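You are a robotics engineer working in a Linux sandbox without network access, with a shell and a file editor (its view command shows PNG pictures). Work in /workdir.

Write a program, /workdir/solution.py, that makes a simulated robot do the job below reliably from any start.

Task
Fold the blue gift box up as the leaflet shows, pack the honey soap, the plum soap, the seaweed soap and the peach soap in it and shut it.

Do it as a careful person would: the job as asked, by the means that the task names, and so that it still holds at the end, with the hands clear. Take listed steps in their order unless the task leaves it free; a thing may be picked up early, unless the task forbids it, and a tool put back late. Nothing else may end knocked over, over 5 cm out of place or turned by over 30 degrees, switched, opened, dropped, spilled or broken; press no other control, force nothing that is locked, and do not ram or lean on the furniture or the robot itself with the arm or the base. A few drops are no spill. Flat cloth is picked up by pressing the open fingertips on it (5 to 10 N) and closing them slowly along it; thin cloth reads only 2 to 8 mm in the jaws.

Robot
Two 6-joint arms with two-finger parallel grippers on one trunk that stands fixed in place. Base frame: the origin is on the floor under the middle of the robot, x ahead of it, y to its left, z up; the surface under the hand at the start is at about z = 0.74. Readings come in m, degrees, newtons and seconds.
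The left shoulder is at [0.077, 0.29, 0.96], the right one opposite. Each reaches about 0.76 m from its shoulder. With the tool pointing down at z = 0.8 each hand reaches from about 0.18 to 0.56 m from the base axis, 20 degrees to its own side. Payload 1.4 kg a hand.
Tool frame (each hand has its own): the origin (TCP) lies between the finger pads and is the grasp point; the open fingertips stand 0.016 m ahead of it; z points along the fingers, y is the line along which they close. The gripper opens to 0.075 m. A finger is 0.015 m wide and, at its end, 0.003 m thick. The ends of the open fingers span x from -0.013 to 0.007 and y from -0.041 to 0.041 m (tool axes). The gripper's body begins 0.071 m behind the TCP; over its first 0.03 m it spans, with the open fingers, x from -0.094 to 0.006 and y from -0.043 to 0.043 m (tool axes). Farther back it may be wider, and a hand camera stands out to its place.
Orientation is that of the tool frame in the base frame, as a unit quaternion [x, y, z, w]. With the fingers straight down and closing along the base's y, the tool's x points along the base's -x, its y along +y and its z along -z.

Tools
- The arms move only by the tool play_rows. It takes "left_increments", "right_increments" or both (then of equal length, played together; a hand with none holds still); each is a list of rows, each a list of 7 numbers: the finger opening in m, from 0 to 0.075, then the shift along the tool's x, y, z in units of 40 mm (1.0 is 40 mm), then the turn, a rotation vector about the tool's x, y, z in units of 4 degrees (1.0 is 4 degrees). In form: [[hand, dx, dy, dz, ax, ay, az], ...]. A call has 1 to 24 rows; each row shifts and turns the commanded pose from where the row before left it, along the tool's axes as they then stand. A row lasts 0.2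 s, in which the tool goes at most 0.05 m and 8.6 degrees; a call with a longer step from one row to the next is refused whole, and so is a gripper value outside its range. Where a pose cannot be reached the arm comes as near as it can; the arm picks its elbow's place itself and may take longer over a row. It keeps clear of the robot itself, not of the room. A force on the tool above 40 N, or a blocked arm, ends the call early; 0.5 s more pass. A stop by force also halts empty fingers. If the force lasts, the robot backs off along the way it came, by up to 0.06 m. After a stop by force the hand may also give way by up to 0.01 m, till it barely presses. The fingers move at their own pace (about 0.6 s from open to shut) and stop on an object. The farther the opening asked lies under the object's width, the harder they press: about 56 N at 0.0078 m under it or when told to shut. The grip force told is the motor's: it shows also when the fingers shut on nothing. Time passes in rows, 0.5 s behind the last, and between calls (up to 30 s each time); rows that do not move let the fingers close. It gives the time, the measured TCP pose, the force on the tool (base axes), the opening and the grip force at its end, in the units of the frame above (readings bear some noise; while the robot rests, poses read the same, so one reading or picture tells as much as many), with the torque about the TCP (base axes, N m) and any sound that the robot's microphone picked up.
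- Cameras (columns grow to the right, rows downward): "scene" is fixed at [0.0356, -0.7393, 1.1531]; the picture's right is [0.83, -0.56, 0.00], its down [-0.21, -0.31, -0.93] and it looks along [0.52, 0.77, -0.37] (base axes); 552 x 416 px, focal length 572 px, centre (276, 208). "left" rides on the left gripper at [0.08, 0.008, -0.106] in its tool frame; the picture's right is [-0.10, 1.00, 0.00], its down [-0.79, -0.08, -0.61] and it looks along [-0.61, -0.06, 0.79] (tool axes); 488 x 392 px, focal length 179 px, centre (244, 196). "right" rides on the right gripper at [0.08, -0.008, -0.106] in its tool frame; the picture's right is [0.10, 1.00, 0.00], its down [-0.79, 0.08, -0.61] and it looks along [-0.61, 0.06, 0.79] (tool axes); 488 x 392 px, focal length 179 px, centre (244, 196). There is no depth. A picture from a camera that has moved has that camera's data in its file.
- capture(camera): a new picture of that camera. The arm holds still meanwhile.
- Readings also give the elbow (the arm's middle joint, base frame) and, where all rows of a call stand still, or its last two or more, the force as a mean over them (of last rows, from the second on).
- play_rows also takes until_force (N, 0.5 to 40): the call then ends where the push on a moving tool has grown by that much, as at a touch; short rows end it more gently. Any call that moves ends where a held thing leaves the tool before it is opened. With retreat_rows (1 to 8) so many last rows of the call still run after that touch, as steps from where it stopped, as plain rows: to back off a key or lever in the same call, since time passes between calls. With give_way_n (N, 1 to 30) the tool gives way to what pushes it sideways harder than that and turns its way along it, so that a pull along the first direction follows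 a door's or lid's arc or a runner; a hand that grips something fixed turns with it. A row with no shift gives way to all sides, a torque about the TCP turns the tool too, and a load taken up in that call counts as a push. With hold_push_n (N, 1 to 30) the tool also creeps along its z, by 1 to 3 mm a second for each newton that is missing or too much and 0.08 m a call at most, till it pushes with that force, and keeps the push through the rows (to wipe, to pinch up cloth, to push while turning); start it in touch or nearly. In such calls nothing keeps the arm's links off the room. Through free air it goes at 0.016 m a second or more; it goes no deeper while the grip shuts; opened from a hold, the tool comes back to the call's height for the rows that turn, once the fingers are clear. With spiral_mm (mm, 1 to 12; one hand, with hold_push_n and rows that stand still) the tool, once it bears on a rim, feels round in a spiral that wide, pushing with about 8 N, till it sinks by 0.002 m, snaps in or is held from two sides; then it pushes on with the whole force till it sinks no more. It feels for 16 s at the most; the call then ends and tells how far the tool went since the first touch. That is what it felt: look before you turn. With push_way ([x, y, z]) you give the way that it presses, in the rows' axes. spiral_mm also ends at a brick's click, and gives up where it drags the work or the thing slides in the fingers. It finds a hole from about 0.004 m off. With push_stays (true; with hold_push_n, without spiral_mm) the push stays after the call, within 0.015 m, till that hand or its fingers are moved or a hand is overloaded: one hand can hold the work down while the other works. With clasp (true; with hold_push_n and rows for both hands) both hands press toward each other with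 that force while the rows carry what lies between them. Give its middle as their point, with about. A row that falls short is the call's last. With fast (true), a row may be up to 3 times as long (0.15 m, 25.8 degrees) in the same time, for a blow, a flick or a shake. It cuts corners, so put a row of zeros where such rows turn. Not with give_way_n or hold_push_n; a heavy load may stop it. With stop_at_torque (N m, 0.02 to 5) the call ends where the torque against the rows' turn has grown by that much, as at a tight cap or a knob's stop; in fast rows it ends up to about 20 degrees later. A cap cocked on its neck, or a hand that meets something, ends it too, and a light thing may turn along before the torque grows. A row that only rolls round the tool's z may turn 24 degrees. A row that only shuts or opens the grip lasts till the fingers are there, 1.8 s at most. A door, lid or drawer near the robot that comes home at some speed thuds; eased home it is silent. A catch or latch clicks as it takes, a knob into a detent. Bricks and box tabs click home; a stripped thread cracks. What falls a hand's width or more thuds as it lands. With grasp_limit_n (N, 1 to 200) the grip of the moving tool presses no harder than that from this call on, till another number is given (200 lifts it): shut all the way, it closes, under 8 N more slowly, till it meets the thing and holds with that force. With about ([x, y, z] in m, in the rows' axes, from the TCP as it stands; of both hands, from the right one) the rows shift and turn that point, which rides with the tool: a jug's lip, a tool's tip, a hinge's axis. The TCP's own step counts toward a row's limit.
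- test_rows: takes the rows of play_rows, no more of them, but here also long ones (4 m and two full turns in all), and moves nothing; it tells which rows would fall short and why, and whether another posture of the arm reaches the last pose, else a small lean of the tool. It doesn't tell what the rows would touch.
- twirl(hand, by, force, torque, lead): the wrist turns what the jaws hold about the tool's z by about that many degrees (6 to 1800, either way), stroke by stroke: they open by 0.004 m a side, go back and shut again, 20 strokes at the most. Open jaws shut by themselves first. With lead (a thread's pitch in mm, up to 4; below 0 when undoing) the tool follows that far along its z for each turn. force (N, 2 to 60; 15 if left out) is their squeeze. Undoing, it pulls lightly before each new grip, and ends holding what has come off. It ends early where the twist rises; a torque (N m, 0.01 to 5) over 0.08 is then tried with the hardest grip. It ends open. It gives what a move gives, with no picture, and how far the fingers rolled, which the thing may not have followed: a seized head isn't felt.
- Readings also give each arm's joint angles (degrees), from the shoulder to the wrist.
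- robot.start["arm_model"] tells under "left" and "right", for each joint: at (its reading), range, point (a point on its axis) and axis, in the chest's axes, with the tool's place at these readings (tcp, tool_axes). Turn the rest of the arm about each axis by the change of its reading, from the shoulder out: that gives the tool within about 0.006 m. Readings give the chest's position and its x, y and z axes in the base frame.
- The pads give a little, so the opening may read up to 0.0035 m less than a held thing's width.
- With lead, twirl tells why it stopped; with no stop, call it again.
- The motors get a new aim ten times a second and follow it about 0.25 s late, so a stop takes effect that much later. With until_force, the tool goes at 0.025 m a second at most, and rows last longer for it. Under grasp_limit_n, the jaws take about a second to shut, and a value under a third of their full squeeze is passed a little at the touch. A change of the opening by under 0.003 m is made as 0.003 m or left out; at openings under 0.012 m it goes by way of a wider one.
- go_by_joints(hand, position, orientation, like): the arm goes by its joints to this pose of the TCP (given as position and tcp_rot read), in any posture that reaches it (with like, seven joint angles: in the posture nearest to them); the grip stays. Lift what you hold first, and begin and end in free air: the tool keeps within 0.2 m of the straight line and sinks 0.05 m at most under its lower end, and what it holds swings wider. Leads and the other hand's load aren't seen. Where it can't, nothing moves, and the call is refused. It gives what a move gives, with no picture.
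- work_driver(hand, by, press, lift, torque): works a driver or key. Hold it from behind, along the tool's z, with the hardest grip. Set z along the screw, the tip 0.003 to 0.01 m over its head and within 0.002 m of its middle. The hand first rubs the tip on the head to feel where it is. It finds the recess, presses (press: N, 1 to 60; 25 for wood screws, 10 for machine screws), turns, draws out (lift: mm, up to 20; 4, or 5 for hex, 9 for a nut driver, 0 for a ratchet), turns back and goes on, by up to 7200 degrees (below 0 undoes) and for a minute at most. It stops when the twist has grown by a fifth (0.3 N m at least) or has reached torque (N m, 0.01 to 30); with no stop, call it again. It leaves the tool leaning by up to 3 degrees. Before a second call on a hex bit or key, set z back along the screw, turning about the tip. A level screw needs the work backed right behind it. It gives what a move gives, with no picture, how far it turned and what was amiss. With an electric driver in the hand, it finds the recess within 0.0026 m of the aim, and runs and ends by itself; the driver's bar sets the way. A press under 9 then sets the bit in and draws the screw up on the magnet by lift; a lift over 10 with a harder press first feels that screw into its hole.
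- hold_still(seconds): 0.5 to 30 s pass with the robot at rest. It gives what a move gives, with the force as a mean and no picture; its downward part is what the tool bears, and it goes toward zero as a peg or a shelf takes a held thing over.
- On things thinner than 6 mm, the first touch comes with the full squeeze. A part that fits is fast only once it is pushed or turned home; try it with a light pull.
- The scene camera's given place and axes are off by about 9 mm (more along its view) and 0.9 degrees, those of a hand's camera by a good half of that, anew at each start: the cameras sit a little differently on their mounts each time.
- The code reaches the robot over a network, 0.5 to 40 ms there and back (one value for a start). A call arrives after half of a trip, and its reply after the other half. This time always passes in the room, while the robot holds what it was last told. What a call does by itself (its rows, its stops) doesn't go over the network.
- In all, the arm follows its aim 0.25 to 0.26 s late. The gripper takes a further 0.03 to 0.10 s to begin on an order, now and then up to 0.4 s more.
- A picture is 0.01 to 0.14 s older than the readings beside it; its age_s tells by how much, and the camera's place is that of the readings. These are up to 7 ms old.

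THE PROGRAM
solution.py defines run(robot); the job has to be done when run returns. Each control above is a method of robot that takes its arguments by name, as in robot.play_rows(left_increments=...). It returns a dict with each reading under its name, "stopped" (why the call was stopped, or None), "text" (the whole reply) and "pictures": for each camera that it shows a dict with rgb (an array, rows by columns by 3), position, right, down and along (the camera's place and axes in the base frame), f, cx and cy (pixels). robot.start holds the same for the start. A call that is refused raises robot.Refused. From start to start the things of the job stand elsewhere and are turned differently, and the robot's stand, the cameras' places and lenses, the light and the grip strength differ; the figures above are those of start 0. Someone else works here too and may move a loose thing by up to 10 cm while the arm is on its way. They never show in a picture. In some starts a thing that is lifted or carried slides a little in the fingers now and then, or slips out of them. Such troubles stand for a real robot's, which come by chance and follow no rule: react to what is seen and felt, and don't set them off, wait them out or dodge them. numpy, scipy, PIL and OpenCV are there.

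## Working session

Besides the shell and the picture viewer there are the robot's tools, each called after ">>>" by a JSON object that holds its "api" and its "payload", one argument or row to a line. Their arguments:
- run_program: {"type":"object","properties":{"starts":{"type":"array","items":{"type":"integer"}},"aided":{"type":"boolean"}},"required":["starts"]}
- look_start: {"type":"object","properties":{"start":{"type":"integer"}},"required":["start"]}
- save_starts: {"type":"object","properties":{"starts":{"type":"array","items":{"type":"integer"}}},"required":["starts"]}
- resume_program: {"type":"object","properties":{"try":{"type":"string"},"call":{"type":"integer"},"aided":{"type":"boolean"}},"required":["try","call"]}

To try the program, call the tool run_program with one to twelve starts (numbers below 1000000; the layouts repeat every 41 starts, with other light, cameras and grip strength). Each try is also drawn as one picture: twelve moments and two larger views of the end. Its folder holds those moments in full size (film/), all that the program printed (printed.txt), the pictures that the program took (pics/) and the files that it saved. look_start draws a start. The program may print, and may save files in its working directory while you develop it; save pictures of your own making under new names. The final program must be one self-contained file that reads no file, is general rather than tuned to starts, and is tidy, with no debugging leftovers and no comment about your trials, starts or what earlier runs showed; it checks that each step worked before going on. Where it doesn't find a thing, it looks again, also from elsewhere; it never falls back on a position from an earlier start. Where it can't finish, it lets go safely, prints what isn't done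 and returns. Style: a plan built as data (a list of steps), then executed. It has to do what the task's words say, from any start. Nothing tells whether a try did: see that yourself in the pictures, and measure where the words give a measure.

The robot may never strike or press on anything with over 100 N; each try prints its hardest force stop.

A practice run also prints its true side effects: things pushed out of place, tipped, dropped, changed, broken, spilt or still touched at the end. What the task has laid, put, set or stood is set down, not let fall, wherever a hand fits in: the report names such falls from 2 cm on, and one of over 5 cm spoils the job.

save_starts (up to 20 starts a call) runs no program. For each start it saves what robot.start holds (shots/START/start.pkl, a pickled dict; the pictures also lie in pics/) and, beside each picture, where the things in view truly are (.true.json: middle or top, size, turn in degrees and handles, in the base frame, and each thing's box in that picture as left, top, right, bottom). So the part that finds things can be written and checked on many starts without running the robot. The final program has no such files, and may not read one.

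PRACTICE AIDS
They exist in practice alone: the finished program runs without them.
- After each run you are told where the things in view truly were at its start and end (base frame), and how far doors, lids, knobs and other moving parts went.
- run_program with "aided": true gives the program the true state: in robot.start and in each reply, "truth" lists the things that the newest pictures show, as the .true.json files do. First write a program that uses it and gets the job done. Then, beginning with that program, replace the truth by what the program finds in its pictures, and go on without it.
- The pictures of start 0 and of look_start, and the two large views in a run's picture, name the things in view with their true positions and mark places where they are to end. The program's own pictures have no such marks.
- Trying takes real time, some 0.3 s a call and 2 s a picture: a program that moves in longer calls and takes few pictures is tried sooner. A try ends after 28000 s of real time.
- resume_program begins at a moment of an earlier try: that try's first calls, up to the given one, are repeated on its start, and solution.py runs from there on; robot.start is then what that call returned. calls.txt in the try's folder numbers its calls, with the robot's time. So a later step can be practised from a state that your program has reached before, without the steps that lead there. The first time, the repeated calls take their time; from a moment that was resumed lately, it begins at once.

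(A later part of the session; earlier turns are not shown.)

```bash
cd /workdir; sed -n 1,520p dev/steps.py
```

```text
def lean(out=0, forward=0, yaw=0):
    """A left hand's turn: its body leans outward, its tip points forward, its slanted flank is turned inward."""
    return ry(-forward) @ rx(-out) @ rz(-yaw) @ DOWN


FORWARD, INWARD, UP = vec(1, 0, 0), vec(0, -1, 0), vec(0, 0, 1)
WORKPLACE = vec(0.385, 0, BOARD)
OPEN = 0.075
AJAR = 17


def sided(hand, origin, axes, p, R, grip=0.0, at=TIP, push=(0, 0, 0)):
    """A waypoint in that frame, given as for the left hand and mirrored for the right."""
    M = np.eye(3) if hand == 'left' else MIRROR
    return Way(origin + axes @ M @ p, axes @ M @ R @ M, grip, M @ at, axes @ M @ push)


def at_workplace(hand, p, R, grip=0.0):
    return sided(hand, WORKPLACE, np.eye(3), p, R, grip)


class Job:
    """The robot and what it knows of the box."""

    def __init__(self, robot):
        self.rig, self.sight = Rig(robot), Sight()
        self.far, self.slots, self.taken, self.holds = 0.0, [0.062, 0.0205, -0.0205, -0.062], {}, {}

    def way(self, hand, *args, **named):
        """A waypoint in the box's frame."""
        return sided(hand, *self.sight.pose(), *args, **named)

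    def local(self, p):
        origin, axes = self.sight.pose()
        return (p - origin) @ axes

    def move(self, hand, ways, **options):
        self.rig.move({hand: ways}, **options)

    def view(self, camera):
        self.rig.last = {**self.rig.last, **self.rig.robot.capture(camera=camera)}
        picture = self.rig.last['pictures'][camera]
        if camera not in self.sight.casts:
            self.sight.casts[camera] = colour_cast(picture['rgb'])
        view = View(self.rig, camera, picture, self.sight.casts[camera])
        view.place(self.sight.errors[camera])
        view.mask_arms()
        return view

    def look(self, folds=(), moved=0.01, enough=0.7):
        """Finds the box again. folds tells, for those that were worked, the angle to expect and the range to search."""
        sight, folds, views = self.sight, dict(folds), [self.view(camera) for camera in CAMERAS]
        doubt = np.r_[moved, moved, 300 * moved, [10 if fold in folds else 2 for fold in FOLDS]]
        for fold, (angle, *_) in folds.items():
            sight[fold] = angle
        expected, fits, ranges = sight.box.copy(), [], {fold: limits for fold, (_, *limits) in folds.items() if limits}
        while len(fits) < 2 and not any(quality > enough for _, quality, _ in fits):
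            sight.box = expected.copy()
            if fits:
                sight.search(views, folds)
                sight.scan(views, ranges, folds)
            sight.fit(views, doubt, (24, 16, 10, 6))
            sight.scan(views, ranges)
            sight.fit(views, doubt, (8, 6, 4, 3))
            points, shown, _ = sight.support(views).sum(1)
            fits.append((sight.agreement(views), shown / (points + 10), sight.box))
        _, quality, sight.box = max(fits, key=lambda fit: fit[0])
        if quality < 0.5:
            sight.box = expected
            raise Trouble('the box is not where it was expected')
        return views

    def expect(self, fold, low, high):
        if not low <= self.sight[fold] <= high:
            raise Trouble('the %s stands at %.0f degrees' % (fold, self.sight[fold]))

    def pinch(self, hand, way, force, thickest=0.004):
        """Shuts the fingers and makes sure that card is between them."""
        self.move(hand, [way.but(grip=0)] * 6, squeeze=force)
        if not 0.0005 < self.rig.opening(hand) < thickest:
            raise Trouble('the %s hand missed the card' % hand)

    def keep_hold(self, hand):
        """Notes that this hand keeps the half-folded box from tipping, till it backs off."""
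        self.holds[hand] = self.rig.way[hand], self.rig.opening(hand)

    def holding(self, hand):
        return hand in self.holds and self.rig.opening(hand) > self.holds[hand][1] - 0.0008


# Getting ready
SURVEY = [((0.0, 0.15, 0.2), (10, 28, 0)), ((0.07, 0.12, 0.12), (25, 35, 45)), ((-0.01, 0.1, 0.1), (35, 10, 90)),
          ((0.05, 0.15, 0.13), (45, 30, 60)), ((0.0, 0.2, 0.1), (55, 12, 0)), ((0.0, 0.13, 0.13), (20, 50, 20)),
          ((0.04, 0.18, 0.09), (-3, 18, 30)), ((-0.02, 0.1, 0.08), (25, 0, 60))]


def survey(job):
    """Looks at the flat blank from many sides. That finds it, and tells the errors of the cameras and arms."""
    sight, doubt, views = job.sight, np.r_[0.02, 0.02, 5, [0.01] * len(FOLDS)], []
    for p, turn in SURVEY:
        job.rig.move({hand: at_workplace(hand, p, lean(*turn), OPEN) for hand in HANDS}, step=0.04)
        views += [job.view(camera) for camera in (HANDS if views else CAMERAS)]
    for first in (3, 7, len(views)):
        sight.box[:3] = find_blank(views[:first])
        for count in (first, len(views)):
            sight.fit(views[:count], doubt, (24, 24, 16, 16, 10, 6, 4, 3, 3), calibrate=True)
        expected, shown, _ = sight.support(views).sum(1)
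        if shown > 0.8 * expected + 200:
            break
    else:
        raise Trouble('the blank is not to be seen')
    for hand in HANDS:
        job.rig.arm[hand].errors = sight.errors[hand][6:]
        job.rig.sync(hand, OPEN)
    origin, axes = sight.pose()
    corners = origin + OUTLINE @ axes.T
    job.far = max(corners[:, 0].max(), np.median([board_end(view, corners.mean(0)) for view in views[:5]])) + 0.012


PIVOT, NEAREST = vec(0.046, 0, 0), 0.185
SPOTS = [vec(x, y, CARD) for x, y in both_sides([(-0.086, 0), (-0.08, 0.114), (0, 0.126), (0.08, 0.114), (0.175, 0.112), (0.175, 0)])]


def course(job, flat=True):
    """The places (origin, yaw) that take the box to the workplace, clear of the robot and of what stands behind the board."""
    origin, axes = job.sight.pose()
    start, first, places = origin + axes @ PIVOT, wrap(job.sight.box[2]), []
    for part in np.linspace(0, 1, 3 + int(abs(first) / 9)):
        yaw = first * (1 - part)
        origin = start + part * (WORKPLACE + PIVOT - start) - rz(yaw) @ PIVOT
        if part and flat:
            reach = OUTLINE @ rz(yaw)[0]
            origin[0] = min(max(origin[0], NEAREST - reach.min()), job.far - reach.max())
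        places.append((origin, yaw))
    return places


def slide(job, flat=True):
    """Slides and turns the box to the workplace under two fingertips."""
    for attempt in range(9):
        places = course(job, flat)
        (origin, yaw), goal = places[0], places[-1][0]
        if max(abs(yaw) / 2, np.linalg.norm(goal - origin) / 0.006) < 1 + 0.12 * attempt:
            return
        places = [place for place in places if abs(place[1] - yaw) < 50]
        half = rz(-(yaw + places[-1][1]) / 2)
        drag(job, places, {h: min(SPOTS, key=lambda spot: np.linalg.norm(spot - PIVOT - half @ (-0.035, 0.125 * SIDE[h], 0)))
                           for h in HANDS})
        job.rig.move({h: job.rig.way[h].but(0.07 * UP + (0, 0.02 * SIDE[h], 0)) for h in HANDS})
        job.look()
    raise Trouble('the box would not slide into place')


def drag(job, places, spots):
    """Takes the box through these places by two spots of it, and draws on till it is seen at the last."""
    def tip(hand, p):
        out = np.interp(p[1] * SIDE[hand], (0, 0.12), (25, 15))
        return at_workplace(hand, vec(0, 0, 0), lean(out, np.interp(p[0], (0.3, 0.6), (6, 26)), 45)).but(p=p)

    def drawing(way, shift):
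        return way.but(push=down + 4.2 * shift / max(np.linalg.norm(shift), 0.004))

    rig, down = job.rig, -6 * UP
    paths = {h: [tip(h, o + rz(a) @ spots[h]) for o, a in places] for h in HANDS}
    rig.move({h: [p[0].but(0.08 * UP - 0.02 * p[0].R[:, 2]), p[0].but(0.015 * UP)] for h, p in paths.items()})
    rig.move({h: [p[0], p[0].but(push=down)] for h, p in paths.items()}, step=0.005)
    rig.move({h: [drawing(p[0], p[1].p - p[0].p)] + [drawing(b, b.p - a.p) for a, b in zip(p, p[1:])] for h, p in paths.items()}, step=0.012)
    job.sight.box[:3] = *places[-1][0][:2], places[-1][1]
    for attempt in range(3):
        job.look(moved=0.02)
        origin, axes = job.sight.pose()
        short = {h: p[-1].p - origin - axes @ spots[h] for h, p in paths.items()}
        rests = {h: p[-1].but((rig.point(h) - p[-1].p) * (1, 1, 0)) for h, p in paths.items()}
        if attempt == 2 or not 0.005 < max(map(np.linalg.norm, short.values())) < 0.04:
            break
        rig.move({h: drawing(rests[h].but((1 + 0.7 * attempt) * short[h]), short[h]) for h in HANDS}, step=0.006)
    rig.move({h: [w.but(push=down), w, w.but(0.03 * UP)] for h, w in rests.items()})


BESIDE = [((0.08, 0.31, 0.17), (0, 30, 0)), ((0.02, 0.31, 0.17), (0, 17, 0)), ((-0.06, 0.29, 0.15), (0, -4, 0))]
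ELSEWHERE = [((0.08, 0.43, 0.17), (0, 30, 0)), ((-0.03, 0.43, 0.17), (0, 5, 0)), ((0.0, 0.24, 0.19), (12, 30, 30)), ((-0.04, 0.06, 0.13), (10, 0, 75))]


def look_for_soaps(job, hand, places=BESIDE):
    """Looks about with this hand. Returns where the soaps lie that show, and the views."""
    views = []
    for p, turn in places:
        job.move(hand, at_workplace(hand, p, lean(*turn), OPEN), step=0.04)
        views.append(job.view(hand))
    if places is ELSEWHERE:
        job.move(hand, at_workplace(hand, (-0.04, 0.27, 0.15), lean(0, 0, 50), OPEN))
    return soaps_in(views), views


def soaps_in(views):
    soaps = {name: SoapFinder(views, name).lying(BOARD) for name in SOAPS}
    return {name: x for name, x in soaps.items() if x is not None}


def needed_ground(job, flat):
    """The cells where no soap's middle may lie: where the blank will pass, and where the hands come low."""
    taken = np.zeros(GROUND.shape[:2], np.uint8)
    places = course(job) if flat else [(job.sight.pose()[0], 0)]
    for origin, yaw in places:
        draw_blank(taken, GROUND[0, 0], origin, yaw)
    x, y = np.moveaxis(GROUND - places[-1][0], 2, 0)[:2]
    hands = (abs(x) < 0.07) & (abs(y) < 0.335) | (x < (0.23 if flat else 0)) & (abs(y) < 0.275)
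    return hands | (cv2.distanceTransform(1 - taken, cv2.DIST_L2, 5) * CELL < 0.045)


def cell_of(p):
    return tuple(((p[:2] - GROUND[0, 0, :2]) / CELL).round().astype(int))


def make_room(job, hand):
    """Sets the soaps aside that lie in the way on this hand's side."""
    needed = needed_ground(job, True)
    for _ in range(6):
        soaps, views = look_for_soaps(job, hand)
        name = next((name for name, x in soaps.items() if x[1] * SIDE[hand] > 0 and needed[cell_of(x)]), None)
        if name is None:
            return park(job, hand)
        set_aside(job, hand, name, soaps, views, needed)
    raise Trouble('the soaps could not be set aside')


def set_aside(job, hand, name, soaps, views, needed):
    """Takes a soap to an even, free spot within easy reach."""
    def unevenness(view):
        (_, light, free), patch = view.ground(), np.ones((19, 19))
        return 0.2 * np.clip(cv2.dilate(light, patch) - cv2.erode(light, patch) - 0.15, 0, 0.5) + 0.3 * (free < 0.99)

    cost = np.linalg.norm(GROUND[..., :2] - (0.42, 0.3 * SIDE[hand]), axis=2) + np.min([unevenness(view) for view in views], 0)
    cost += cv2.dilate(needed.astype(np.float32), np.ones((7, 7)))
    for other in soaps.keys() - {name}:
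        cost += np.linalg.norm(GROUND[..., :2] - soaps[other][:2], axis=2) < 0.095
    spot = GROUND[np.unravel_index(cost.argmin(), cost.shape)]
    puts = [Way(spot + 0.004 * UP, rz(-yaw * SIDE[hand]) @ lean(0, tilt), at=PAD) for yaw in (0, 70) for tilt in (0, 15, 30, -15)]
    put = pick(job, hand, name, soaps, views, puts, (0, 180, 90, 270))
    if put:
        job.move(hand, put.but(0.06 * UP))
        if holds_soap(job, hand):
            set_down(job, hand, put.but((TABLE - BOARD) * UP), job.taken[hand].grip)


PAD = vec(-0.003, 0, 0.016)
FINGERS = np.array([(x, y, -0.014) for x in (-0.022, -0.006, 0.01) for y in (0, 0.009)])


def clearance(way, soaps):
    """The gap in millimetres between the open fingers and the nearest of these soaps."""
    finger = FINGERS + (0, way.grip / 2, 0)
    points = way.p + np.r_[finger, finger @ MIRROR] @ way.R.T
    gaps = [(abs((points - (*x[:2], 0)) @ rz(x[2]))[:, :2] - SOAP_SIZE / 2).max(1).min() for x in soaps]
    return 1000 * min(gaps, default=1)


def best_grip(job, hand, name, soaps, puts, spins=(0, 180)):
    """Of the ways to take a soap and put it as in one of puts, the best: the room it leaves, how to take and to put it."""
    def options():
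        for put in puts:
            for spin in spins:
                turn = wrap(soap[2] + spin - math.degrees(math.atan2(put.R[1, 1], put.R[0, 1])))
                take = Way(vec(*soap[:2], soap[3] + 0.004), rz(turn) @ put.R, at=PAD)
                room = job.rig.margin(hand, [take.but(0.075 * UP), take, put.but(0.08 * UP), put])
                for play in (0.021, 0.013):
                    take = take.but(grip=min(OPEN, SOAP_SIZE[spin // 90 % 2] + play))
                    gap = clearance(take, [x for other, x in soaps.items() if other != name])
                    yield (min(15, room) + 4 * min(5, gap) + 300 * play - 30 * take.R[2, 2] - 0.02 * abs(turn) - 100 * (room < 0),
                           min(room, gap + 1), take, put)
    soap = soaps[name]
    return max(options(), key=lambda option: option[0])[1:]


def pick(job, hand, name, soaps, views, puts, spins=(0, 180)):
    """Takes a soap up, after a closer look from above. Tells how to put it, or None if it is not in hand."""
    for _ in range(3):
        soap, (_, take, put) = soaps[name], best_grip(job, hand, name, soaps, puts, spins)
        job.move(hand, take.but(0.07 * UP, grip=OPEN))
        view = job.view(hand)
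        seen = SoapFinder([view], name).lying(BOARD)
        if seen is None:
            return None
        if np.linalg.norm(seen[:2] - soap[:2]) < 0.02 and abs(sin(seen[2] - soap[2])) < 0.3:
            break
        soaps, views = {**soaps, name: seen}, [view]
    else:
        return None
    finder = SoapFinder(views + [view], name)
    seen[3] = max((BOARD, TABLE), key=lambda floor: finder.settle(vec(*seen[:3], floor))[0])
    seen = SoapFinder([view], name).settle(seen)[2]
    take = take.but(p=vec(*seen[:2], seen[3] + 0.004), R=rz(wrap(2 * (seen[2] - soap[2])) / 2) @ take.R)
    follow(job, hand, [take.but(0.035 * UP), take])
    take = job.taken[hand] = job.rig.way[hand]
    job.move(hand, [take.but(grip=0)] * 6, squeeze=15)
    job.move(hand, take.but(0.07 * UP, grip=0), step=0.015)
    return put if holds_soap(job, hand) else None


def holds_soap(job, hand):
    if job.rig.way[hand].grip or not 0.03 < job.rig.opening(hand) < 0.058:
        job.taken.pop(hand, None)
    return hand in job.taken


def set_down(job, hand, put, opening):
    job.move(hand, [put, put.but(push=-2 * UP)])
    rest = put.but((job.rig.point(hand) - put.p) * UP, grip=opening)
    del job.taken[hand]
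    job.move(hand, [rest] * 3 + [rest.but(0.08 * UP)])


# Folding
def press(job, hand, p, R, force=18, side=(0, 0)):
    if job.holding(hand):
        back_off(job, hand)
    spot = job.way(hand, (*p, CARD), R)
    job.move(hand, [spot.but(0.07 * UP - 0.04 * spot.R[:, 2]), spot.but(0.015 * UP)])
    job.move(hand, [spot, job.way(hand, (*p, CARD), R, push=(*side, -force))], step=0.005)


def back_off(job, hand, by=0.07, up=0.03):
    now = job.rig.way[hand].but(push=(0, 0, 0))
    job.holds.pop(hand, None)
    job.move(hand, [now, now.but(up * UP - by * now.R[:, 2])], newton=6)


def bear(job, hand, force):
    job.move(hand, job.rig.way[hand].but(push=-force * UP), newton=5)


def park(job, *hands):
    """Takes hands aside, to where their cameras see the box."""
    ways = {hand: at_workplace(hand, (0.05, 0.24, 0.16), lean(10, 20, 12)) for hand in hands}
    job.rig.move({hand: [way.but(grip=job.rig.way[hand].grip), way] for hand, way in ways.items()})


def follow(job, hand, ways, most=0.015, **options):
    """Goes from waypoint to waypoint and makes up for what the soft arm trails."""
    lead = vec(0, 0, 0)
    for way in ways:
        job.move(hand, way.but(lead), **options)
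        lead += 0.8 * (way.p - job.rig.point(hand))
        lead *= most / max(most, np.linalg.norm(lead))


def sideways(job, hand, by):
    return job.sight.pose()[1] @ (0, SIDE[hand] * by, 0)


def swing(job, hand, crease, inward, angle, radius, R, along=0.0, across=0.0, grip=0.0, at=TIP, normal=UP):
    """The waypoint at a flap's face, pushing toward its crease (along) and onto its face (across)."""
    radial = -cos(angle) * inward + sin(angle) * normal
    tangent = sin(angle) * inward + cos(angle) * normal
    return job.way(hand, crease + radius * radial, R, grip, at, across * tangent - along * radial)


def stroke_edge(job, hand, crease, inward, radius, back, stages):
    """Presses the fingertips on a flap's edge and draws it up. Tells how many stages the edge stayed with them."""
    rig, R = job.rig, lean(back, 20)
    at = min((vec(x, y, 0.016) for x in (-0.003, 0.007) for y in (-0.003, 0.003)), key=lambda c: R @ c @ (UP - 0.5 * inward))

    def flat(gap, z, forward=0, down=0):
        return job.way(hand, crease - (radius + gap) * inward + z * UP, R, 0, at, forward * inward - down * UP)

    def overshoot():
        way = rig.way[hand]
        return (rig.point(hand) - way.p) @ (job.way(hand, crease, R).p - way.p) / radius

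    job.move(hand, [flat(0.025, 0.035), flat(0.015, 0.012)])
    job.move(hand, [flat(0.015, 0, 0, 5), flat(-0.01, -0.003, 1, 5), flat(0, 0, stages[0][0][1], 5)], step=0.006, newton=2)
    most, angle, held = overshoot() + 0.009, 0, 0
    for stage in stages:
        job.move(hand, [swing(job, hand, crease, inward, a, radius, R, force, min(3.2, 0.6 + a / 4), at=at) for a, force in stage], newton=2)
        angle = stage[-1][0]
        if overshoot() > most:
            break
        held += 1
    job.move(hand, [swing(job, hand, crease, inward, a, radius + d, R, at=at) for a, d in ((angle, 0.008), (max(angle - 15, 15), 0.03))], newton=4)
    return held


def pry(job, hand, flap, crease, radius):
    """Lifts a flat flap by friction on its edge, far enough to stay ajar."""
    lift = [[(a, 8) for a in range(2, 21, 2)], [(a, 8) for a in range(23, 45, 3)]]
    widen = [[(a, min(6, 8 - a / 10)) for a in range(3, 70, 4)]]
    for back in (-5, -1, 3, -8, 8, -3, 12, 1) * 2:
        lifted = stroke_edge(job, hand, crease, INWARD, radius, back, lift)
        if lifted:
            stroke_edge(job, hand, crease, INWARD, radius, 18, widen)
        job.move(hand, job.way(hand, crease - (radius + 0.025) * INWARD + 0.06 * UP, lean(15, 20)))
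        job.look({flap: (25 if lifted else 0, 0, 70)}, moved=0.004)
        if job.sight[flap] > AJAR:
            return
    raise Trouble('the %s would not lift' % flap)


def pry_side(job, hand):
    if job.sight[hand + ' inner'] > AJAR:
        return
    park(job, hand)
    press(job, OTHER[hand], (0.0, 0.0), lean(38, 0, 30), 20, side=(0, -4))
    pry(job, hand, hand + ' inner', vec(0, 0.1606, 0), 0.06)
    back_off(job, OTHER[hand])
    park(job, OTHER[hand])


def pry_wing(job):
    if job.sight['right wing'] > AJAR or job.sight['back'] > 14:
        return
    job.move('right', job.way('right', (0.12, 0.2, 0.1), lean(0, 20)))
    press(job, 'left', (0.18, 0.03), lean(38, 20, 20), 20, side=(0, -4))
    pry(job, 'right', 'right wing', vec(0.188, 0.0878, 0), 0.048)
    back_off(job, 'left')


def raise_back(job):
    """Takes the lifted wing between the fingers and swings lid and back wall up by it, so that they stay ajar."""
    hand, hinge, rest = 'right', DEPTH * FORWARD, job.sight['back'] * (job.sight['back'] > 5)
    R = rx(-50) @ lean(0, np.interp(job.sight.box[0], (0.34, 0.39), (2, 11)))

    def hold(angle, grip=0.0, y=0.103, z=0.013):
        p = hinge + ry(-angle) @ (0.116, y, z)
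        return job.way(hand, p, ry(-0.9 * angle) @ R, grip, vec(0.002, grip / 2, 0.016))

    if rest > 14:
        return
    press(job, 'left', (-0.01, 0.06), lean(38, 5, 30))
    job.keep_hold('left')
    job.move(hand, [hold(rest, 0.05, y, z) for y, z in ((0.2, 0.07), (0.185, 0.012), (0.17, 0.005))])
    job.move(hand, [hold(rest, 0.05, 0.125, 0.004)] + [hold(rest, grip) for grip in (0.05, 0.04, 0.03, 0.02, 0.01)], step=0.012)
    job.pinch(hand, hold(rest), 30)
    job.move(hand, [hold(angle) for angle in (*range(10, 71, 10), 55, 40, 26)], turn=6)
    job.move(hand, [hold(26, 0.025)] * 3 + [hold(26, 0.025, 0.165, 0.06)])
    park(job, hand)
    job.look({'back': (24, 0, 50), 'lid': (0, -15, 30), 'right wing': (30, 0, 90)})
    job.expect('back', 14, 45)


def hold_base(job):
    if job.holding('left'):
        return
    press(job, 'left', (-0.03, 0.07), lean(30, 20, 90), 20)
    job.keep_hold('left')


def pinch_front(job):
    """Pressing the raised back wall down tips the front up. It is taken there and bent, so that it stays ajar."""
    hand, tilt, R = 'right', job.sight['back'], lean(22, 12, 10)
    out, pitch = (np.interp(job.sight.box[0], (0.335, 0.38), ends) for ends in ((35, 20), (24, 38)))

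    def hold(tilt, angle, grip, back=0.0, down=0):
        crease = vec(DEPTH - 2 * DEPTH * cos(tilt), 0.066, 2 * DEPTH * sin(tilt))
        p = crease + (0.04 + back) * vec(-cos(angle), 0, sin(angle))
        return job.way(hand, p, lean(out, min(pitch, 90 - angle), 90), grip, vec(0, 0, 0), -down * UP)

    if job.sight['front'] > 28:
        return
    back_off(job, 'left', 0.05)
    job.move('left', [job.way('left', (0.1, 0.05, 0.1), R), job.way('left', (0.125, 0.03, 0.07), R)])
    job.move('left', [swing(job, 'left', vec(DEPTH, 0.03, 0), -FORWARD, a, 0.075, R) for a in (tilt + 11, 15, 2)]
             + [job.way('left', (0.131, 0.03, CARD), R, push=-14 * UP)], step=0.008)
    job.move(hand, [job.way(hand, (-0.06, 0.15, 0.15), lean(out, 15, 70), 0.07), hold(tilt, 62, 0.07, 0.055),
                    hold(tilt, 52, 0.07, 0.02), hold(tilt, 52, 0.07)], step=0.02)
    job.pinch(hand, hold(tilt, 52, 0), 60)
    back_off(job, 'left', 0.05, 0.08)
    job.move(hand, [hold(tilt / 2, 70, 0), hold(0, 92, 0, down=3), hold(0, 55, 0, down=3)], step=0.008, turn=5)
    job.look({'front': (55,), 'back': (tilt, 0, 50), 'lid': (job.sight['lid'],)}, moved=0.015)
    hold_base(job)
    now = job.rig.way[hand].but(grip=0.03)
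    job.move(hand, [now] * 3 + [hold(0, 60, 0.03, 0.07), job.way(hand, (-0.02, 0.2, 0.13), lean(25, 10, 65))])
    job.look({'front': (45, 0, 90)}, moved=0.005)
    job.expect('front', 28, 70)


def fold_back(job):
    hand = 'right'

    def arc(points, force, step=0.012):
        job.move(hand, [swing(job, hand, vec(DEPTH, 0.072, 0), -FORWARD, a, r, lean(50, np.interp(a, (10, 70), (5, -6))), 0, force)
                        for a, r in points], step=step)

    job.move(hand, [job.way(hand, p, lean(50, 5)) for p in ((0.11, 0.2, 0.09), (0.135, 0.17, 0.015), (0.135, 0.13, 0.012))])
    arc(((20, 0.08), (40, 0.078), (60, 0.076), (80, 0.07), (95, 0.06), (110, 0.052), (122, 0.048), (135, 0.046)), 3)
    arc([(a, 0.05) for a in (120, 108)], 0)
    bear(job, 'left', 2)
    arc([(a, 0.055) for a in range(95, 49, -15)], 0)
    job.move(hand, job.way(hand, (0.1, 0.2, 0.07), lean(50, 0)))
    back_off(job, 'left', 0.06, 0.03)
    park(job, *HANDS)
    job.look({'back': (70, 20, 100), 'lid': (-8, -15, 50), 'front': (job.sight['front'], 20, 90), 'right wing': (job.sight['right wing'], 0, 90)})
    job.expect('back', 50, 95)


def fold_front(job):
    hand, crease = 'right', vec(-DEPTH, 0.05, 0)

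    def edge(a):
        return job.way(hand, crease + 0.06 * vec(-cos(a), 0, sin(a)) + vec(-0.003, 0, -0.014), lean(27, 13, 90), push=1.5 * FORWARD)

    def face(a, force=0):
        return swing(job, hand, crease, FORWARD, a, 0.048, lean(27, np.interp(a, (90, 130), (13, 8)), 90), 0, force)

    park(job, hand)
    press(job, 'left', (0.04, 0.064), lean(33, 5, 90), 20)
    job.move(hand, [job.way(hand, p, lean(27, 13, 90)) for p in ((-0.11, 0.1, 0.1), (-0.128, 0.05, 0.07), (-0.125, 0.05, 0.018))])
    job.move(hand, [edge(a) for a in (35, 55, 70)] + [face(a, 3) for a in (85, 100, 115, 130)] + [face(145, 6), face(160, 14)], step=0.012)
    job.move(hand, face(172, 24), step=0.012)
    job.move(hand, [face(a) for a in (150, 130, 115)], step=0.012, newton=5)
    bear(job, 'left', 3)
    job.move(hand, [face(a) for a in range(100, 69, -15)], step=0.012)
    job.move(hand, [job.way(hand, p, lean(27, 13, 90)) for p in ((-0.085, 0.05, 0.05), (-0.1, 0.09, 0.09))])
    back_off(job, 'left', 0.04, 0.07)
    park(job, *HANDS)
    job.look({'front': (90, 40, 120), 'left front ear': (-39, -70, 20), 'right front ear': (-39, -70, 20), 'back': (job.sight['back'],)})
    job.expect('front', 78, 105)
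```

```bash
cd /workdir; sed -n 520,1001p dev/steps.py
```

```text
def wall_axes(wall, angle):
    """A long wall's crease, the way up it, and its inward normal."""
    s = 1 if wall == 'back' else -1
    return s * DEPTH * FORWARD, s * cos(angle) * FORWARD + sin(angle) * UP, -s * sin(angle) * FORWARD + cos(angle) * UP


def on_front(job, hand, angle, grip=0.0, back=0.0, force=0):
    crease, up, _ = wall_axes('front', angle)
    R = lean(42, 90 - angle, 90)
    return job.way(hand, crease - 0.054 * INWARD + 0.044 * up - back * R[:, 2], R, grip, vec(0, 0, 0), -force * up)


def hold_front(job, hand, force=8):
    if job.holding(hand):
        return
    angle = job.sight['front']
    job.move(hand, [on_front(job, hand, angle, 0.035, back) for back in (0.09, 0.05)])
    job.move(hand, on_front(job, hand, angle, 0.035), step=0.012)
    job.pinch(hand, on_front(job, hand, angle), 15)
    job.move(hand, on_front(job, hand, angle, force=force))
    job.keep_hold(hand)


def release(job, hand):
    now = job.rig.way[hand].but(push=(0, 0, 0))
    job.move(hand, [now] + [now.but(grip=0.025)] * 2, newton=6)
    back_off(job, hand, 0.06, 0.02)
    park(job, hand)
    job.look()


EAR_LEANS = {'front': ((30, 90, 170), (32, 32, 30), (23, 10, -6), (90, 90, 90)),
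             'back': ((0, 60, 120, 170), (51, 48, 30, 28), (-3, 17, 25, 30), (0, 10, 30, 35))}


def fold_ear(job, hand, wall):
    holder, ear = OTHER[hand], '%s %s ear' % (hand, wall)
    rest, (knots, *turns) = job.sight[wall], EAR_LEANS[wall]

    def slant(a):
        return np.interp(a, (-30, -8), (89, 77)) if wall == 'front' else np.interp(a, (100, 176), (rest, 42))

    def at(a, force=0):
        crease, up, normal = wall_axes(wall, slant(a))
        crease = crease - 0.0935 * INWARD + np.interp(a, (-50, 0), (0.034, 0.026)) * up
        radius = 0.031 / cos(a) if a < 30 else 0.036
        return swing(job, hand, crease, INWARD, a, radius, lean(*(np.interp(a, knots, t) for t in turns)), 0, force, normal=normal)

    first = -58 if wall == 'front' else -27
    start = at(first)
    above = 0.055 * UP if wall == 'front' else -0.05 * start.R[:, 2]
    job.move(hand, [start.but(above + 0.02 * UP), start.but(above), start])
    sweep = [a for a in (-45, -30, -19, -8, *range(15, 136, 20)) if a > first]
    ways = {hand: [at(a, 1) for a in sweep]}
    if wall == 'front':
        ways[holder] = [on_front(job, holder, slant(a), force=8) for a in sweep]
    job.rig.move(ways, step=0.01)
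    job.move(hand, [at(a, 1.4) for a in (150, 165, 176)], step=0.01)
    job.move(hand, [at(a) for a in range(150, 74, -15)], step=0.015)
    back_off(job, hand, 0.06, 0.05)
    if wall == 'front':
        job.move(holder, on_front(job, holder, 90, force=8), turn=5)
        job.keep_hold(holder)
    park(job, hand)
    job.look({wall: (89,) if wall == 'front' else (min(rest, 50), 20, 90), 'lid': (job.sight['lid'],), ear: (90, -60, 130)})
    job.expect(ear, 72, 125)


def lid_hinge(wall):
    return vec(DEPTH + WALL * cos(wall), 0, WALL * sin(wall))


def hold_ear(job, hand):
    """Takes a back ear and draws the back wall upright by it."""
    rest = job.sight['back']

    def at(wall, grip=0.0, back=0.0, push=(0, 0, 0), out=0, ear=90):
        (crease, up, normal), turn = wall_axes('back', wall), rz(ear - 90)
        R = turn @ lean(out, wall - rest - 3 + 250 * back)
        return job.way(hand, crease - 0.0935 * INWARD + 0.04 * up + 0.034 * turn @ normal - back * R[:, 2], R, grip, vec(0, 0, 0), push)

    if job.holding(hand):
        return
    job.move(hand, [at(rest, 0.035, back) for back in (0.08, 0.045)])
    job.move(hand, at(rest, 0.035), step=0.012)
    job.pinch(hand, at(rest), 45)
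    job.move(hand, [at(a, push=(-1, 0, -2)) for a in np.linspace(rest, 92, 6)] + [at(92, push=(-1, 0, -13), out=-3, ear=83)],
             step=0.008, turn=5)
    job.look({'back': (90, 40, 110), 'lid': (job.sight['lid'],), hand + ' back ear': (90,)})
    job.expect('back', 82, 102)
    job.keep_hold(hand)


def flatten_wing(job, hand):
    rest, wing = job.sight['back'] + job.sight['lid'], hand + ' wing'

    def at(a, lid, force=0):
        slope, normal = vec(cos(lid), 0, sin(lid)), vec(-sin(lid), 0, cos(lid))
        R = lean(np.interp(a, (-50, 0), (42, 35)), np.interp(a, (-50, 0), (35, 25)), 60)
        return swing(job, hand, lid_hinge(90) - 0.0878 * INWARD + 0.064 * slope, INWARD, a, 0.032, R, 0, -force, normal=normal)

    start = at(job.sight[wing] + 45, rest)
    job.move(hand, [start.but(-0.05 * start.R[:, 2] + 0.02 * UP), start])
    job.move(hand, [at(job.sight[wing], rest), at(0, rest - 8, 0.5), at(-25, rest - 16, 0.5), at(-48, rest - 24, 0.5)], step=0.01)
    job.move(hand, [at(-20, rest - 12), at(20, rest)], step=0.015)
    park(job, hand)
    job.look({'lid': (job.sight['lid'], -15, 40), wing: (-15, -50, 70)})
    job.expect(wing, -50, 8)


def roll_side(job, hand):
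    """Lifts a side wall from below, and curls its inner wall over the ears with the opening fingers."""
    crease, R = vec(-0.012, WIDTH, 0), lean(52, 10)

    def jaws(fold, part=1.0):
        low, pitch, x = (np.interp(fold, (50, 120), v) for v in ((0.044, 0.026), (25, 36), (-0.012, 0.005)))
        y, z = 0.004 + 0.042 * sin(fold), 0.062 + 0.042 * cos(fold) - low
        grip = part * math.hypot(y, z)
        return job.way(hand, (x, WIDTH + 0.002, low), lean(math.degrees(math.atan2(z, y)), pitch), grip,
                       vec(0.002, grip / 2, 0.016), np.interp(fold, (70, 112), (1, 3)) * INWARD - np.interp(fold, (50, 90), (0, 2)) * UP)

    job.move(hand, [job.way(hand, (-0.012, y, z), R) for y, z in ((0.2, 0.12), (0.24, 0.09), (0.24, 0.02), (0.235, 0.009))], step=0.02)
    job.move(hand, [job.way(hand, (-0.012, y, 0.008), R, push=1.5 * INWARD) for y in (0.19, 0.15)]
             + [swing(job, hand, crease, INWARD, a, 0.044, lean(np.interp(a, (20, 80), (52, 70)), 10 + a / 6), 0, 1.3)
                for a in (15, 35, 55, 75, 86)], step=0.012)
    job.move(hand, [jaws(28, part) for part in np.linspace(0.1, 1, 8)], squeeze=45)
    job.move(hand, [jaws(a) for a in range(32, 113, 4)])
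    job.look({hand + ' outer': (88,), hand + ' top': (17,), hand + ' inner': (108,)}, moved=0.005)


def on_ridge(job, hand, out, force, grip, gap=0.003, lift=0.0):
    """The palm on a side wall's ridge, that far from the outer finger."""
    return job.way(hand, (-0.026, WIDTH - 0.0025, 0.064 + lift), rx(-out) @ lean(0, 47), grip, vec(0.007, grip / 2 - gap, -0.06),
                   force * (sin(max(out, 0) / 2) * INWARD - UP))


def meet_ridge(job, hand):
    """Sets the palm on the curled wall's ridge, while the outer finger keeps the wall upright."""
    above, on = (on_ridge(job, hand, 24, force, 0.044, 0.026, lift) for force, lift in ((0, 0.006), (5, 0)))
    job.move(hand, [above.but(push=sideways(job, hand, -3.5)), on], step=0.005, turn=4)
    if job.rig.opening(hand) > 0.048:
        raise Trouble('the %s wall has sprung open' % hand)


def seat_side(job, hand):
    """Bears on the wall's ridge, closes the wall, and eases its foot over the slots till the tabs click."""
    def palm(*args):
        return on_ridge(job, hand, *args)

    job.rig.clicks = 0
    job.move(hand, [palm(24 - k, 22, min(0.044, 0.049 - 0.0025 * k), 0.026) for k in range(7)], squeeze=25)
    job.move(hand, [palm(18, 0, 0.034, 0.026, 0.004), palm(8, 0, 0.024, 0.011, 0.005), palm(0, 0, 0.013, 0.006, 0.005)]
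             + [palm(0, 0, 0, 0, 0.005)] * 4, newton=5, turn=4)
    if not 0.004 < job.rig.opening(hand) < 0.02:
        raise Trouble('the %s wall is not doubled between the fingers' % hand)
    for force in (23, 26, 20, 28, 23, 28):
        job.move(hand, [palm(0, 3, 0.012), palm(0, force, 0.012)])
        for out in (-6, -10, -14, -9, -4, 2):
            with suppress(FellShort):
                job.move(hand, palm(out, force, 0.012), turn=0.5)
            if job.rig.clicks >= 2:
                job.move(hand, [palm(out / 3, 3, 0.012), palm(0, 3, 0.012)], newton=5, turn=4)
                for fold in ('outer', 'top', 'inner', 'front ear', 'back ear'):
                    job.sight[hand + ' ' + fold] = 90
                return
        job.move(hand, [palm(0, 0, 0.012, 0.003, 0.003)] + [palm(0, 0, 0, 0, 0.003)] * 3, newton=5)
    raise Trouble('the %s wall did not click' % hand)


def straddle_side(job, hand):
    way = on_ridge(job, hand, 0, 0, 0.025, 0.0125, 0.003)
    job.move(hand, way.but(0.02 * UP - 0.08 * way.R[:, 2]))
    job.move(hand, way, step=0.012)


def hold_side(job, hand):
    job.move(hand, [on_ridge(job, hand, 0, force, 0, 0) for force in (3, 3, 3, 12)], squeeze=20, newton=5)


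# Packing
def find_soap(job, name):
    """Looks along both sides till the soap shows. Returns the hand for it, where the soaps lie there and the views."""
    hands = HANDS if list(SOAPS).index(name) % 2 == 0 else HANDS[::-1]
    for places in (BESIDE, ELSEWHERE):
        for hand in hands:
            soaps, views = look_for_soaps(job, hand, places)
            if name in soaps:
                return 'left' if soaps[name][1] > 0 else 'right', soaps, views
    raise Trouble('the %s soap is not to be seen' % name)


def in_box(job, soap):
    return soap is not None and (abs(job.local(vec(*soap[:2], BOARD))[:2]) < (DEPTH, WIDTH)).all()


def pack(job, name):
    for _ in range(7):
        hand, soaps, views = find_soap(job, name)
        if in_box(job, soaps[name]):
            return job.slots.remove(min(job.slots, key=lambda y: abs(y - job.local(vec(*soaps[name][:2], BOARD))[1])))
        slot = (max if hand == 'left' else min)(job.slots)
        puts = [job.way(hand, (0.001, slot * SIDE[hand], CARD + 0.004), lean(out, 0, 90), at=PAD) for out in (5, 15, 25, -5, -15)]
        if best_grip(job, hand, name, soaps, puts)[0] < 4:
            set_aside(job, hand, name, soaps, views, needed_ground(job, False))
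        elif (put := pick(job, hand, name, soaps, views, puts)) and stow(job, hand, name, put, vec(0.001, slot, CARD + 0.009)):
            return job.slots.remove(slot)
    raise Trouble('the %s soap could not be packed' % name)


def stow(job, hand, name, put, goal):
    """Carries a soap over the box's side, sees how it sits in the fingers and sets its middle down at goal. Tells whether it is in."""
    gates = [job.way(hand, (x, y, 0.09), lean(10, 0, 75), at=PAD) for x, y in ((-0.01, 0.25), (-0.015, 0.12))]
    job.move(hand, [*gates, put.but(0.075 * UP)], step=0.025)
    if not holds_soap(job, hand):
        job.move(hand, gates[::-1])
        return False
    view = job.look(moved=0.005)[CAMERAS.index(hand)]
    origin, axes = job.sight.pose()
    p, R = job.rig.pose(hand)[:2]

    def held(x):
        return p + R @ (x[0], 0, x[1]), R @ ry(x[2]) @ put.R.T @ axes

    _, quality, x = SoapFinder([view], name).refine(held, PAD[[0, 2, 1]] - (0, 0.005, 0), (0.003, 0.003, 6))
    middle = vec(x[0], 0, x[1]) if quality > 0.3 else PAD - (0, 0, 0.005)
    lower(job, hand, Way(origin + axes @ goal, axes @ ry(-4) @ axes.T @ put.R, at=middle))
    job.move(hand, job.way(hand, (-0.005, 0.02, 0.1), lean(12, 3, 90), 0.064))
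    view = job.view(hand)
    job.move(hand, [gate.but(grip=0.064) for gate in gates[::-1]])
    return in_box(job, SoapFinder([view], name).lying(BOARD + CARD))


def lower(job, hand, put):
    """Sets a soap into the row. Where it lands on a neighbour, it feels for the gap and edges that one aside."""
    follow(job, hand, [put.but(0.05 * UP), put.but(0.024 * UP)])
    aim = job.rig.way[hand].but(-0.024 * UP)
    for by in (0, -0.006, 0.006, -0.011):
        beside = aim.but(sideways(job, hand, by))
        job.move(hand, [beside.but(0.024 * UP), beside])
        if (job.rig.point(hand) - put.p)[2] < 0.01:
            break
        job.move(hand, beside.but(0.024 * UP))
    set_down(job, hand, aim, 0.064)


# Shutting
def square_up(job):
    """Slides the box by its front wall to where both hands reach the tuck."""
    hand, goal = 'left', WORKPLACE + 0.003 * FORWARD
    for _ in range(3):
        origin, axes = job.sight.pose()
        if abs(wrap(job.sight.box[2])) < 3.5 and np.linalg.norm(origin - goal) < 0.015:
            return
        hold_front(job, hand, 0)
        now = job.rig.way[hand]
        follow(job, hand, [now.but(p=goal + axes.T @ (now.p - origin), R=axes.T @ now.R)] * 2, step=0.006, turn=2)
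        job.sight.box[:3] = *goal[:2], 0
        release(job, hand)


def lid_axes(lid):
    """The lid's crease, the way up the lid and its inward normal."""
    return vec(DEPTH, 0, WALL), vec(-sin(lid), 0, cos(lid)), vec(-cos(lid), 0, -sin(lid))


def on_tuck(job, hand, lid, tuck, grip=0.0, back=0.0, force=0):
    crease, up, _ = lid_axes(lid)
    along = lid_axes(lid + tuck)[1]
    z, x = cos(32) * INWARD - sin(32) * along, -sin(32) * INWARD - cos(32) * along
    p = crease + 0.11 * up + 0.017 * along - 0.066 * INWARD + back * -INWARD
    return job.way(hand, p, np.array([x, np.cross(z, x), z]).T, grip, push=-force * up)


def hold_tuck(job, hand):
    """Takes the tuck from the side and bears down along the lid, so that the box stays where it is."""
    park(job, *HANDS)
    job.look({'lid': (job.sight['lid'], -15, 40), 'tuck': (job.sight['tuck'],)})
    lid = max(job.sight['lid'] + 3, -9)
    tuck = min(job.sight['tuck'], 72 - lid)
    grip = np.interp(tuck, (10, 45), (0.06, 0.03))
    job.move(hand, on_tuck(job, hand, lid, tuck, grip, 0.08))
    follow(job, hand, [on_tuck(job, hand, lid, tuck, grip, back) for back in (0.05, 0.025, 0)], most=0.02, step=0.015)
    job.pinch(hand, job.rig.way[hand], 40)
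    job.move(hand, [on_tuck(job, hand, *angles, force=np.interp(angles[0], (10, 30), (5, 1))) for angles in np.linspace((lid, tuck), (-3, 0), 4)]
             + [on_tuck(job, hand, -3, 0, force=8)], turn=5)
    job.look({'lid': (-3, -15, 40), 'tuck': (0,)})


def fold_wing(job, hand):
    crease, up, normal = lid_axes(job.sight['lid'])

    def edge(a, radius):
        return radius * (sin(a) * normal - cos(a) * INWARD)

    def at(a, force=0, gap=0.0):
        reach = edge(a, 0.031) if a > 45 else edge(a, 0.046) - edge(45, 0.015)
        onto = edge(max(a, 45) + 90, 1)
        R = rz(-np.interp(a, (45, 110, 170), (45, 68, 55))) @ lean(0, np.interp(a, (45, 110), (58, 70)))
        return job.way(hand, crease + 0.054 * up - 0.0878 * INWARD + reach - (0.004 + gap) * onto, R, push=force * onto)

    start = at(-14, gap=0.008)
    aside = start.but(sideways(job, hand, 0.035))
    job.move(hand, [aside.but(-0.06 * start.R[:, 2]), aside, start], step=0.02)
    job.move(hand, [at(a, 1.2 * (a > 0)) for a in (-5, 10, 25, 45, 60)] + [at(a, 1.6) for a in (80, 100, 120, 140)], step=0.01)
    job.move(hand, [at(160, 2.5), at(178, 4.5)], step=0.01)
    job.move(hand, [at(a) for a in (150, 125, 100, 75)] + [at(60, gap=0.02)], step=0.015)
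    back_off(job, hand, 0.06, 0.02)
    job.look({'lid': (job.sight['lid'],), hand + ' wing': (89, -30, 100)})
    job.expect(hand + ' wing', 76, 125)


def off_tuck(job, hand, way):
    """The way off the tuck: the outer finger opens, so that the inner one passes clear of the wing's edge."""
    way = way.but(0.004 * SIDE[hand] * way.R[:, 1], push=(0, 0, 0), grip=0.014)
    return [way] * 3 + [way.but(sideways(job, hand, by) - 0.035 * way.R[:, 2]) for by in (0, 0.05)]


def free_tuck(job, hand):
    bear(job, hand, 0)
    job.move(hand, off_tuck(job, hand, job.rig.way[hand]), step=0.015)
    park(job, hand)


def fold_tuck(job, hand):
    """Rolls the tuck over as far as the wrist goes."""
    def rolled(a):
        return [on_tuck(job, hand, -3, 40)] + off_tuck(job, hand, on_tuck(job, hand, -3, a))

    park(job, OTHER[hand])
    most = max((a for a in range(64, 91, 2) if job.rig.margin(hand, rolled(a)) > 2), default=64)
    job.move(hand, [on_tuck(job, hand, -3, a, force=5) for a in np.linspace(20, most, 4)] + [on_tuck(job, hand, -3, most, force=2)])
    job.look({'lid': (-3,), 'tuck': (most,)}, moved=0.005)
    job.expect('tuck', most - 15, most + 15)
    job.sight['tuck'] = most


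WEDGE = 0.041


def astride(job, hand, lid, tuck=115, grip=WEDGE, down=0.0, press=0.0):
    """The front finger on the tuck, the rear finger behind the lid."""
    crease, up, normal = lid_axes(lid)
    _, along, inward = lid_axes(lid + tuck)
    p = crease + 0.11 * up + 0.037 * along - CARD * inward - 0.015 * INWARD
    return job.way(hand, p, lean(28, max(2, lid - 28), 90), grip, vec(0.007, -grip / 2, 0.018), press * normal - down * up)


def take_tuck(job, hand):
    lid, tuck = job.sight['lid'], job.sight['tuck']
    start = astride(job, hand, lid, tuck, 0.055)
    job.move(hand, [start.but(sideways(job, hand, 0.13) + 0.045 * UP), start.but(0.025 * UP)], squeeze=200)
    follow(job, hand, [start.but(0.012 * UP), astride(job, hand, lid, tuck, 0.055, 2.4)], step=0.005)


WEDGING = [(-1, 89, 0.049, 2.3), (1, 99, 0.045, 2.5), (6, 107, WEDGE, 2.5), (14, 111, WEDGE, 2.5, 0.2), (22, 113, WEDGE, 2.5, 0.7),
           (28, 114, WEDGE, 2.4, 1.1), (33, 115, WEDGE, 1.9, 1.2), (40, 115, WEDGE, 1.2, 1.1)]


def wedge_lid(job, hand):
    """Folds the tuck on, till the jaws hold lid and tuck as a wedge that is sharp enough to pass the front wall."""
    follow(job, hand, [astride(job, hand, *stage) for stage in WEDGING], most=0.012, step=0.007)
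    for narrower in (0.004, 0.008, None):
        job.look({'lid': (38, 15, 55), 'tuck': (112, 80, 135)}, moved=0.005)
        job.expect('lid', 26, 55)
        if job.sight['tuck'] > 107 or not narrower:
            break
        job.move(hand, [astride(job, hand, 40, grip=WEDGE - narrower, down=2, press=1)] * 2)
    job.expect('tuck', 107, 140)


def shut_lid(job, hand):
    """Leads the wedge into the box, lets it out of the jaws and presses the lid home with the rear finger."""
    def on_top(lid, pitch, grip, press=0.0, lift=0.0):
        crease, up, normal = lid_axes(lid)
        p = crease + 0.076 * up - CARD * normal - 0.015 * INWARD + lift * UP
        return job.way(hand, p, lean(28, pitch, 90), grip, vec(0.002, grip / 2, 0.016), press * normal)

    for stage in ((48, 56), (63, 70)):
        ways = [astride(job, hand, lid, grip=job.rig.way[hand].grip, down=0.7, press=1) for lid in stage]
        follow(job, hand, ways, most=0.012, step=0.007)
        if (job.rig.point(hand) - ways[-1].p)[2] > 0.009:
            raise Trouble('the lid catches on the box')
    job.move(hand, [on_top(71, pitch, grip, 2) for pitch, grip in ((32, WEDGE), (22, 0.045), (12, 0.05), (8, 0.06))], step=0.005, turn=4)
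    job.move(hand, [on_top(80, 8, 0.06, 2), on_top(90, 14, 0.06, 3), on_top(90, 14, 0.06, 5)], step=0.005)
    job.move(hand, [on_top(90, 14, 0.06), on_top(90, 14, 0.06, lift=0.08)], step=0.01)
    park(job, hand)
    job.look({'lid': (88, -12, 93), 'tuck': (90, 0, 121)}, enough=1)
    job.expect('lid', 81, 99)


# The plan
def let_go(job, hand):
    """Frees a hand and takes it aside. A soap goes back to where it was taken."""
    try:
        if holds_soap(job, hand):
            now, take = job.rig.way[hand].but(push=(0, 0, 0)), job.taken[hand]
            job.move(hand, [now.but((BOARD + 0.09 - now.p[2]) * UP), take.but(0.09 * UP, grip=0)])
            set_down(job, hand, take.but(grip=0), take.grip)
        bear(job, hand, 0)
        job.move(hand, [job.rig.way[hand].but(grip=OPEN if job.rig.opening(hand) > 0.004 else 0.02)] * 3)
        back_off(job, hand, 0.06, 0.03)
    except Trouble as trouble:
        print('While letting go, %s.' % trouble)
    job.holds.pop(hand, None)
    try:
        now = job.rig.way[hand]
        job.move(hand, now.but(max(0, 0.1 - now.height()) * UP))
        park(job, hand)
        job.rig.regain(hand)
    except Trouble as trouble:
        print('While going aside, %s.' % trouble)


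def review(job, *folds):
    """Renews the hold on the box, and finds anew where it is and how these folds stand."""
    for hand, (way, _) in job.holds.items():
        job.move(hand, way, step=0.008, turn=5)
    job.look({fold: (job.sight[fold], -60 if fold.endswith(('ear', 'wing')) else -12, 93 if fold == 'lid' else 121)
              for fold in folds}, moved=0.02, enough=1)


def side_wall(hand):
    return [hand + ' ' + part for part in ('outer', 'top', 'inner')]


# What to do, its actions, and the actions that come first when it has to be tried again.
Step = namedtuple('Step', 'name actions again')
PLAN = [
    Step('find the blank', [(survey,)], []),
    Step('make room', [(make_room, 'left'), (make_room, 'right')], [(review,)]),
    Step('slide the blank into place', [(slide,)], [(review,)]),
    Step('lift the right inner wall', [(pry_side, 'right')], [(review, 'right inner'), (slide,)]),
    Step('lift the left inner wall', [(pry_side, 'left')], [(review, 'left inner'), (slide,)]),
    Step('lift the back wall', [(pry_wing,), (raise_back,)], [(review, 'back', 'lid', 'right wing')]),
    Step('lift the front wall', [(pinch_front,)], [(hold_base,), (review, 'back', 'lid', 'front')]),
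    Step('fold the back wall up', [(fold_back,)], [(review, 'back', 'lid', 'front'), (hold_base,)]),
    Step('fold the front wall up', [(slide, False), (fold_front,)], [(review, 'back', 'front', 'left front ear', 'right front ear')]),
    Step('fold the right front ear in', [(hold_front, 'left'), (fold_ear, 'right', 'front')], [(review, 'front', 'right front ear')]),
    Step('fold the right back ear in', [(fold_ear, 'right', 'back')], [(review, 'back', 'right back ear'), (hold_front, 'left')]),
    Step('fold the left front ear in', [(hold_front, 'right'), (release, 'left'), (fold_ear, 'left', 'front')],
         [(review, 'front', 'left front ear')]),
    Step('fold the left back ear in', [(fold_ear, 'left', 'back')], [(review, 'back', 'left back ear'), (hold_front, 'right')]),
    Step('draw the back wall upright', [(hold_ear, 'left'), (release, 'right'), (flatten_wing, 'right')],
         [(review, 'back', 'lid', 'right wing')]),
    Step('roll and lock the right wall', [(roll_side, 'right'), (meet_ridge, 'right'), (seat_side, 'right')],
         [(review, 'back', 'lid', *side_wall('right')), (hold_ear, 'left')]),
    Step('roll and lock the left wall',
         [(hold_side, 'right'), (release, 'left'), (roll_side, 'left'), (meet_ridge, 'left'), (release, 'right'), (seat_side, 'left')],
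         [(review, 'lid', *side_wall('left')), (straddle_side, 'right')]),
    Step('let go of the box', [(release, 'left'), (square_up,)], [(review,)]),
    *(Step('pack the %s soap' % name, [(pack, name)], [(review,)]) for name in SOAPS),
    Step('fold the wings and the tuck, and shut the lid',
         [(square_up,), (hold_tuck, 'right'), (fold_wing, 'left'), (free_tuck, 'right'),
          (hold_tuck, 'left'), (fold_wing, 'right'), (fold_tuck, 'left'), (take_tuck, 'right'), (free_tuck, 'left'),
          (wedge_lid, 'right'), (shut_lid, 'right')],
         [(review, 'lid', 'tuck', 'left wing', 'right wing')]),
]


def carry_out(job, step):
    """Tries a step, up to four times. Tells whether it worked. Between the tries, a hand that holds the box stays."""
    for spare, actions in zip((3, 2, 1, 0), [step.actions] + [step.again + step.actions] * 3):
        try:
            for action, *arguments in actions:
                action(job, *arguments)
            return True
        except Trouble as trouble:
            print('Trying to %s, %s.' % (step.name, trouble))
        for hand in sorted(HANDS, key=lambda hand: (job.holding(hand), hand not in job.rig.working)):
            if not (spare and job.holding(hand)):
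                let_go(job, hand)
    return False


def run(robot):
    job = Job(robot)
    for done, step in enumerate(PLAN):
        if not carry_out(job, step):
            print('Not done: %s.' % '; '.join(step.name for step in PLAN[done:]))
            return
    print('The box is folded, packed and shut.')
```

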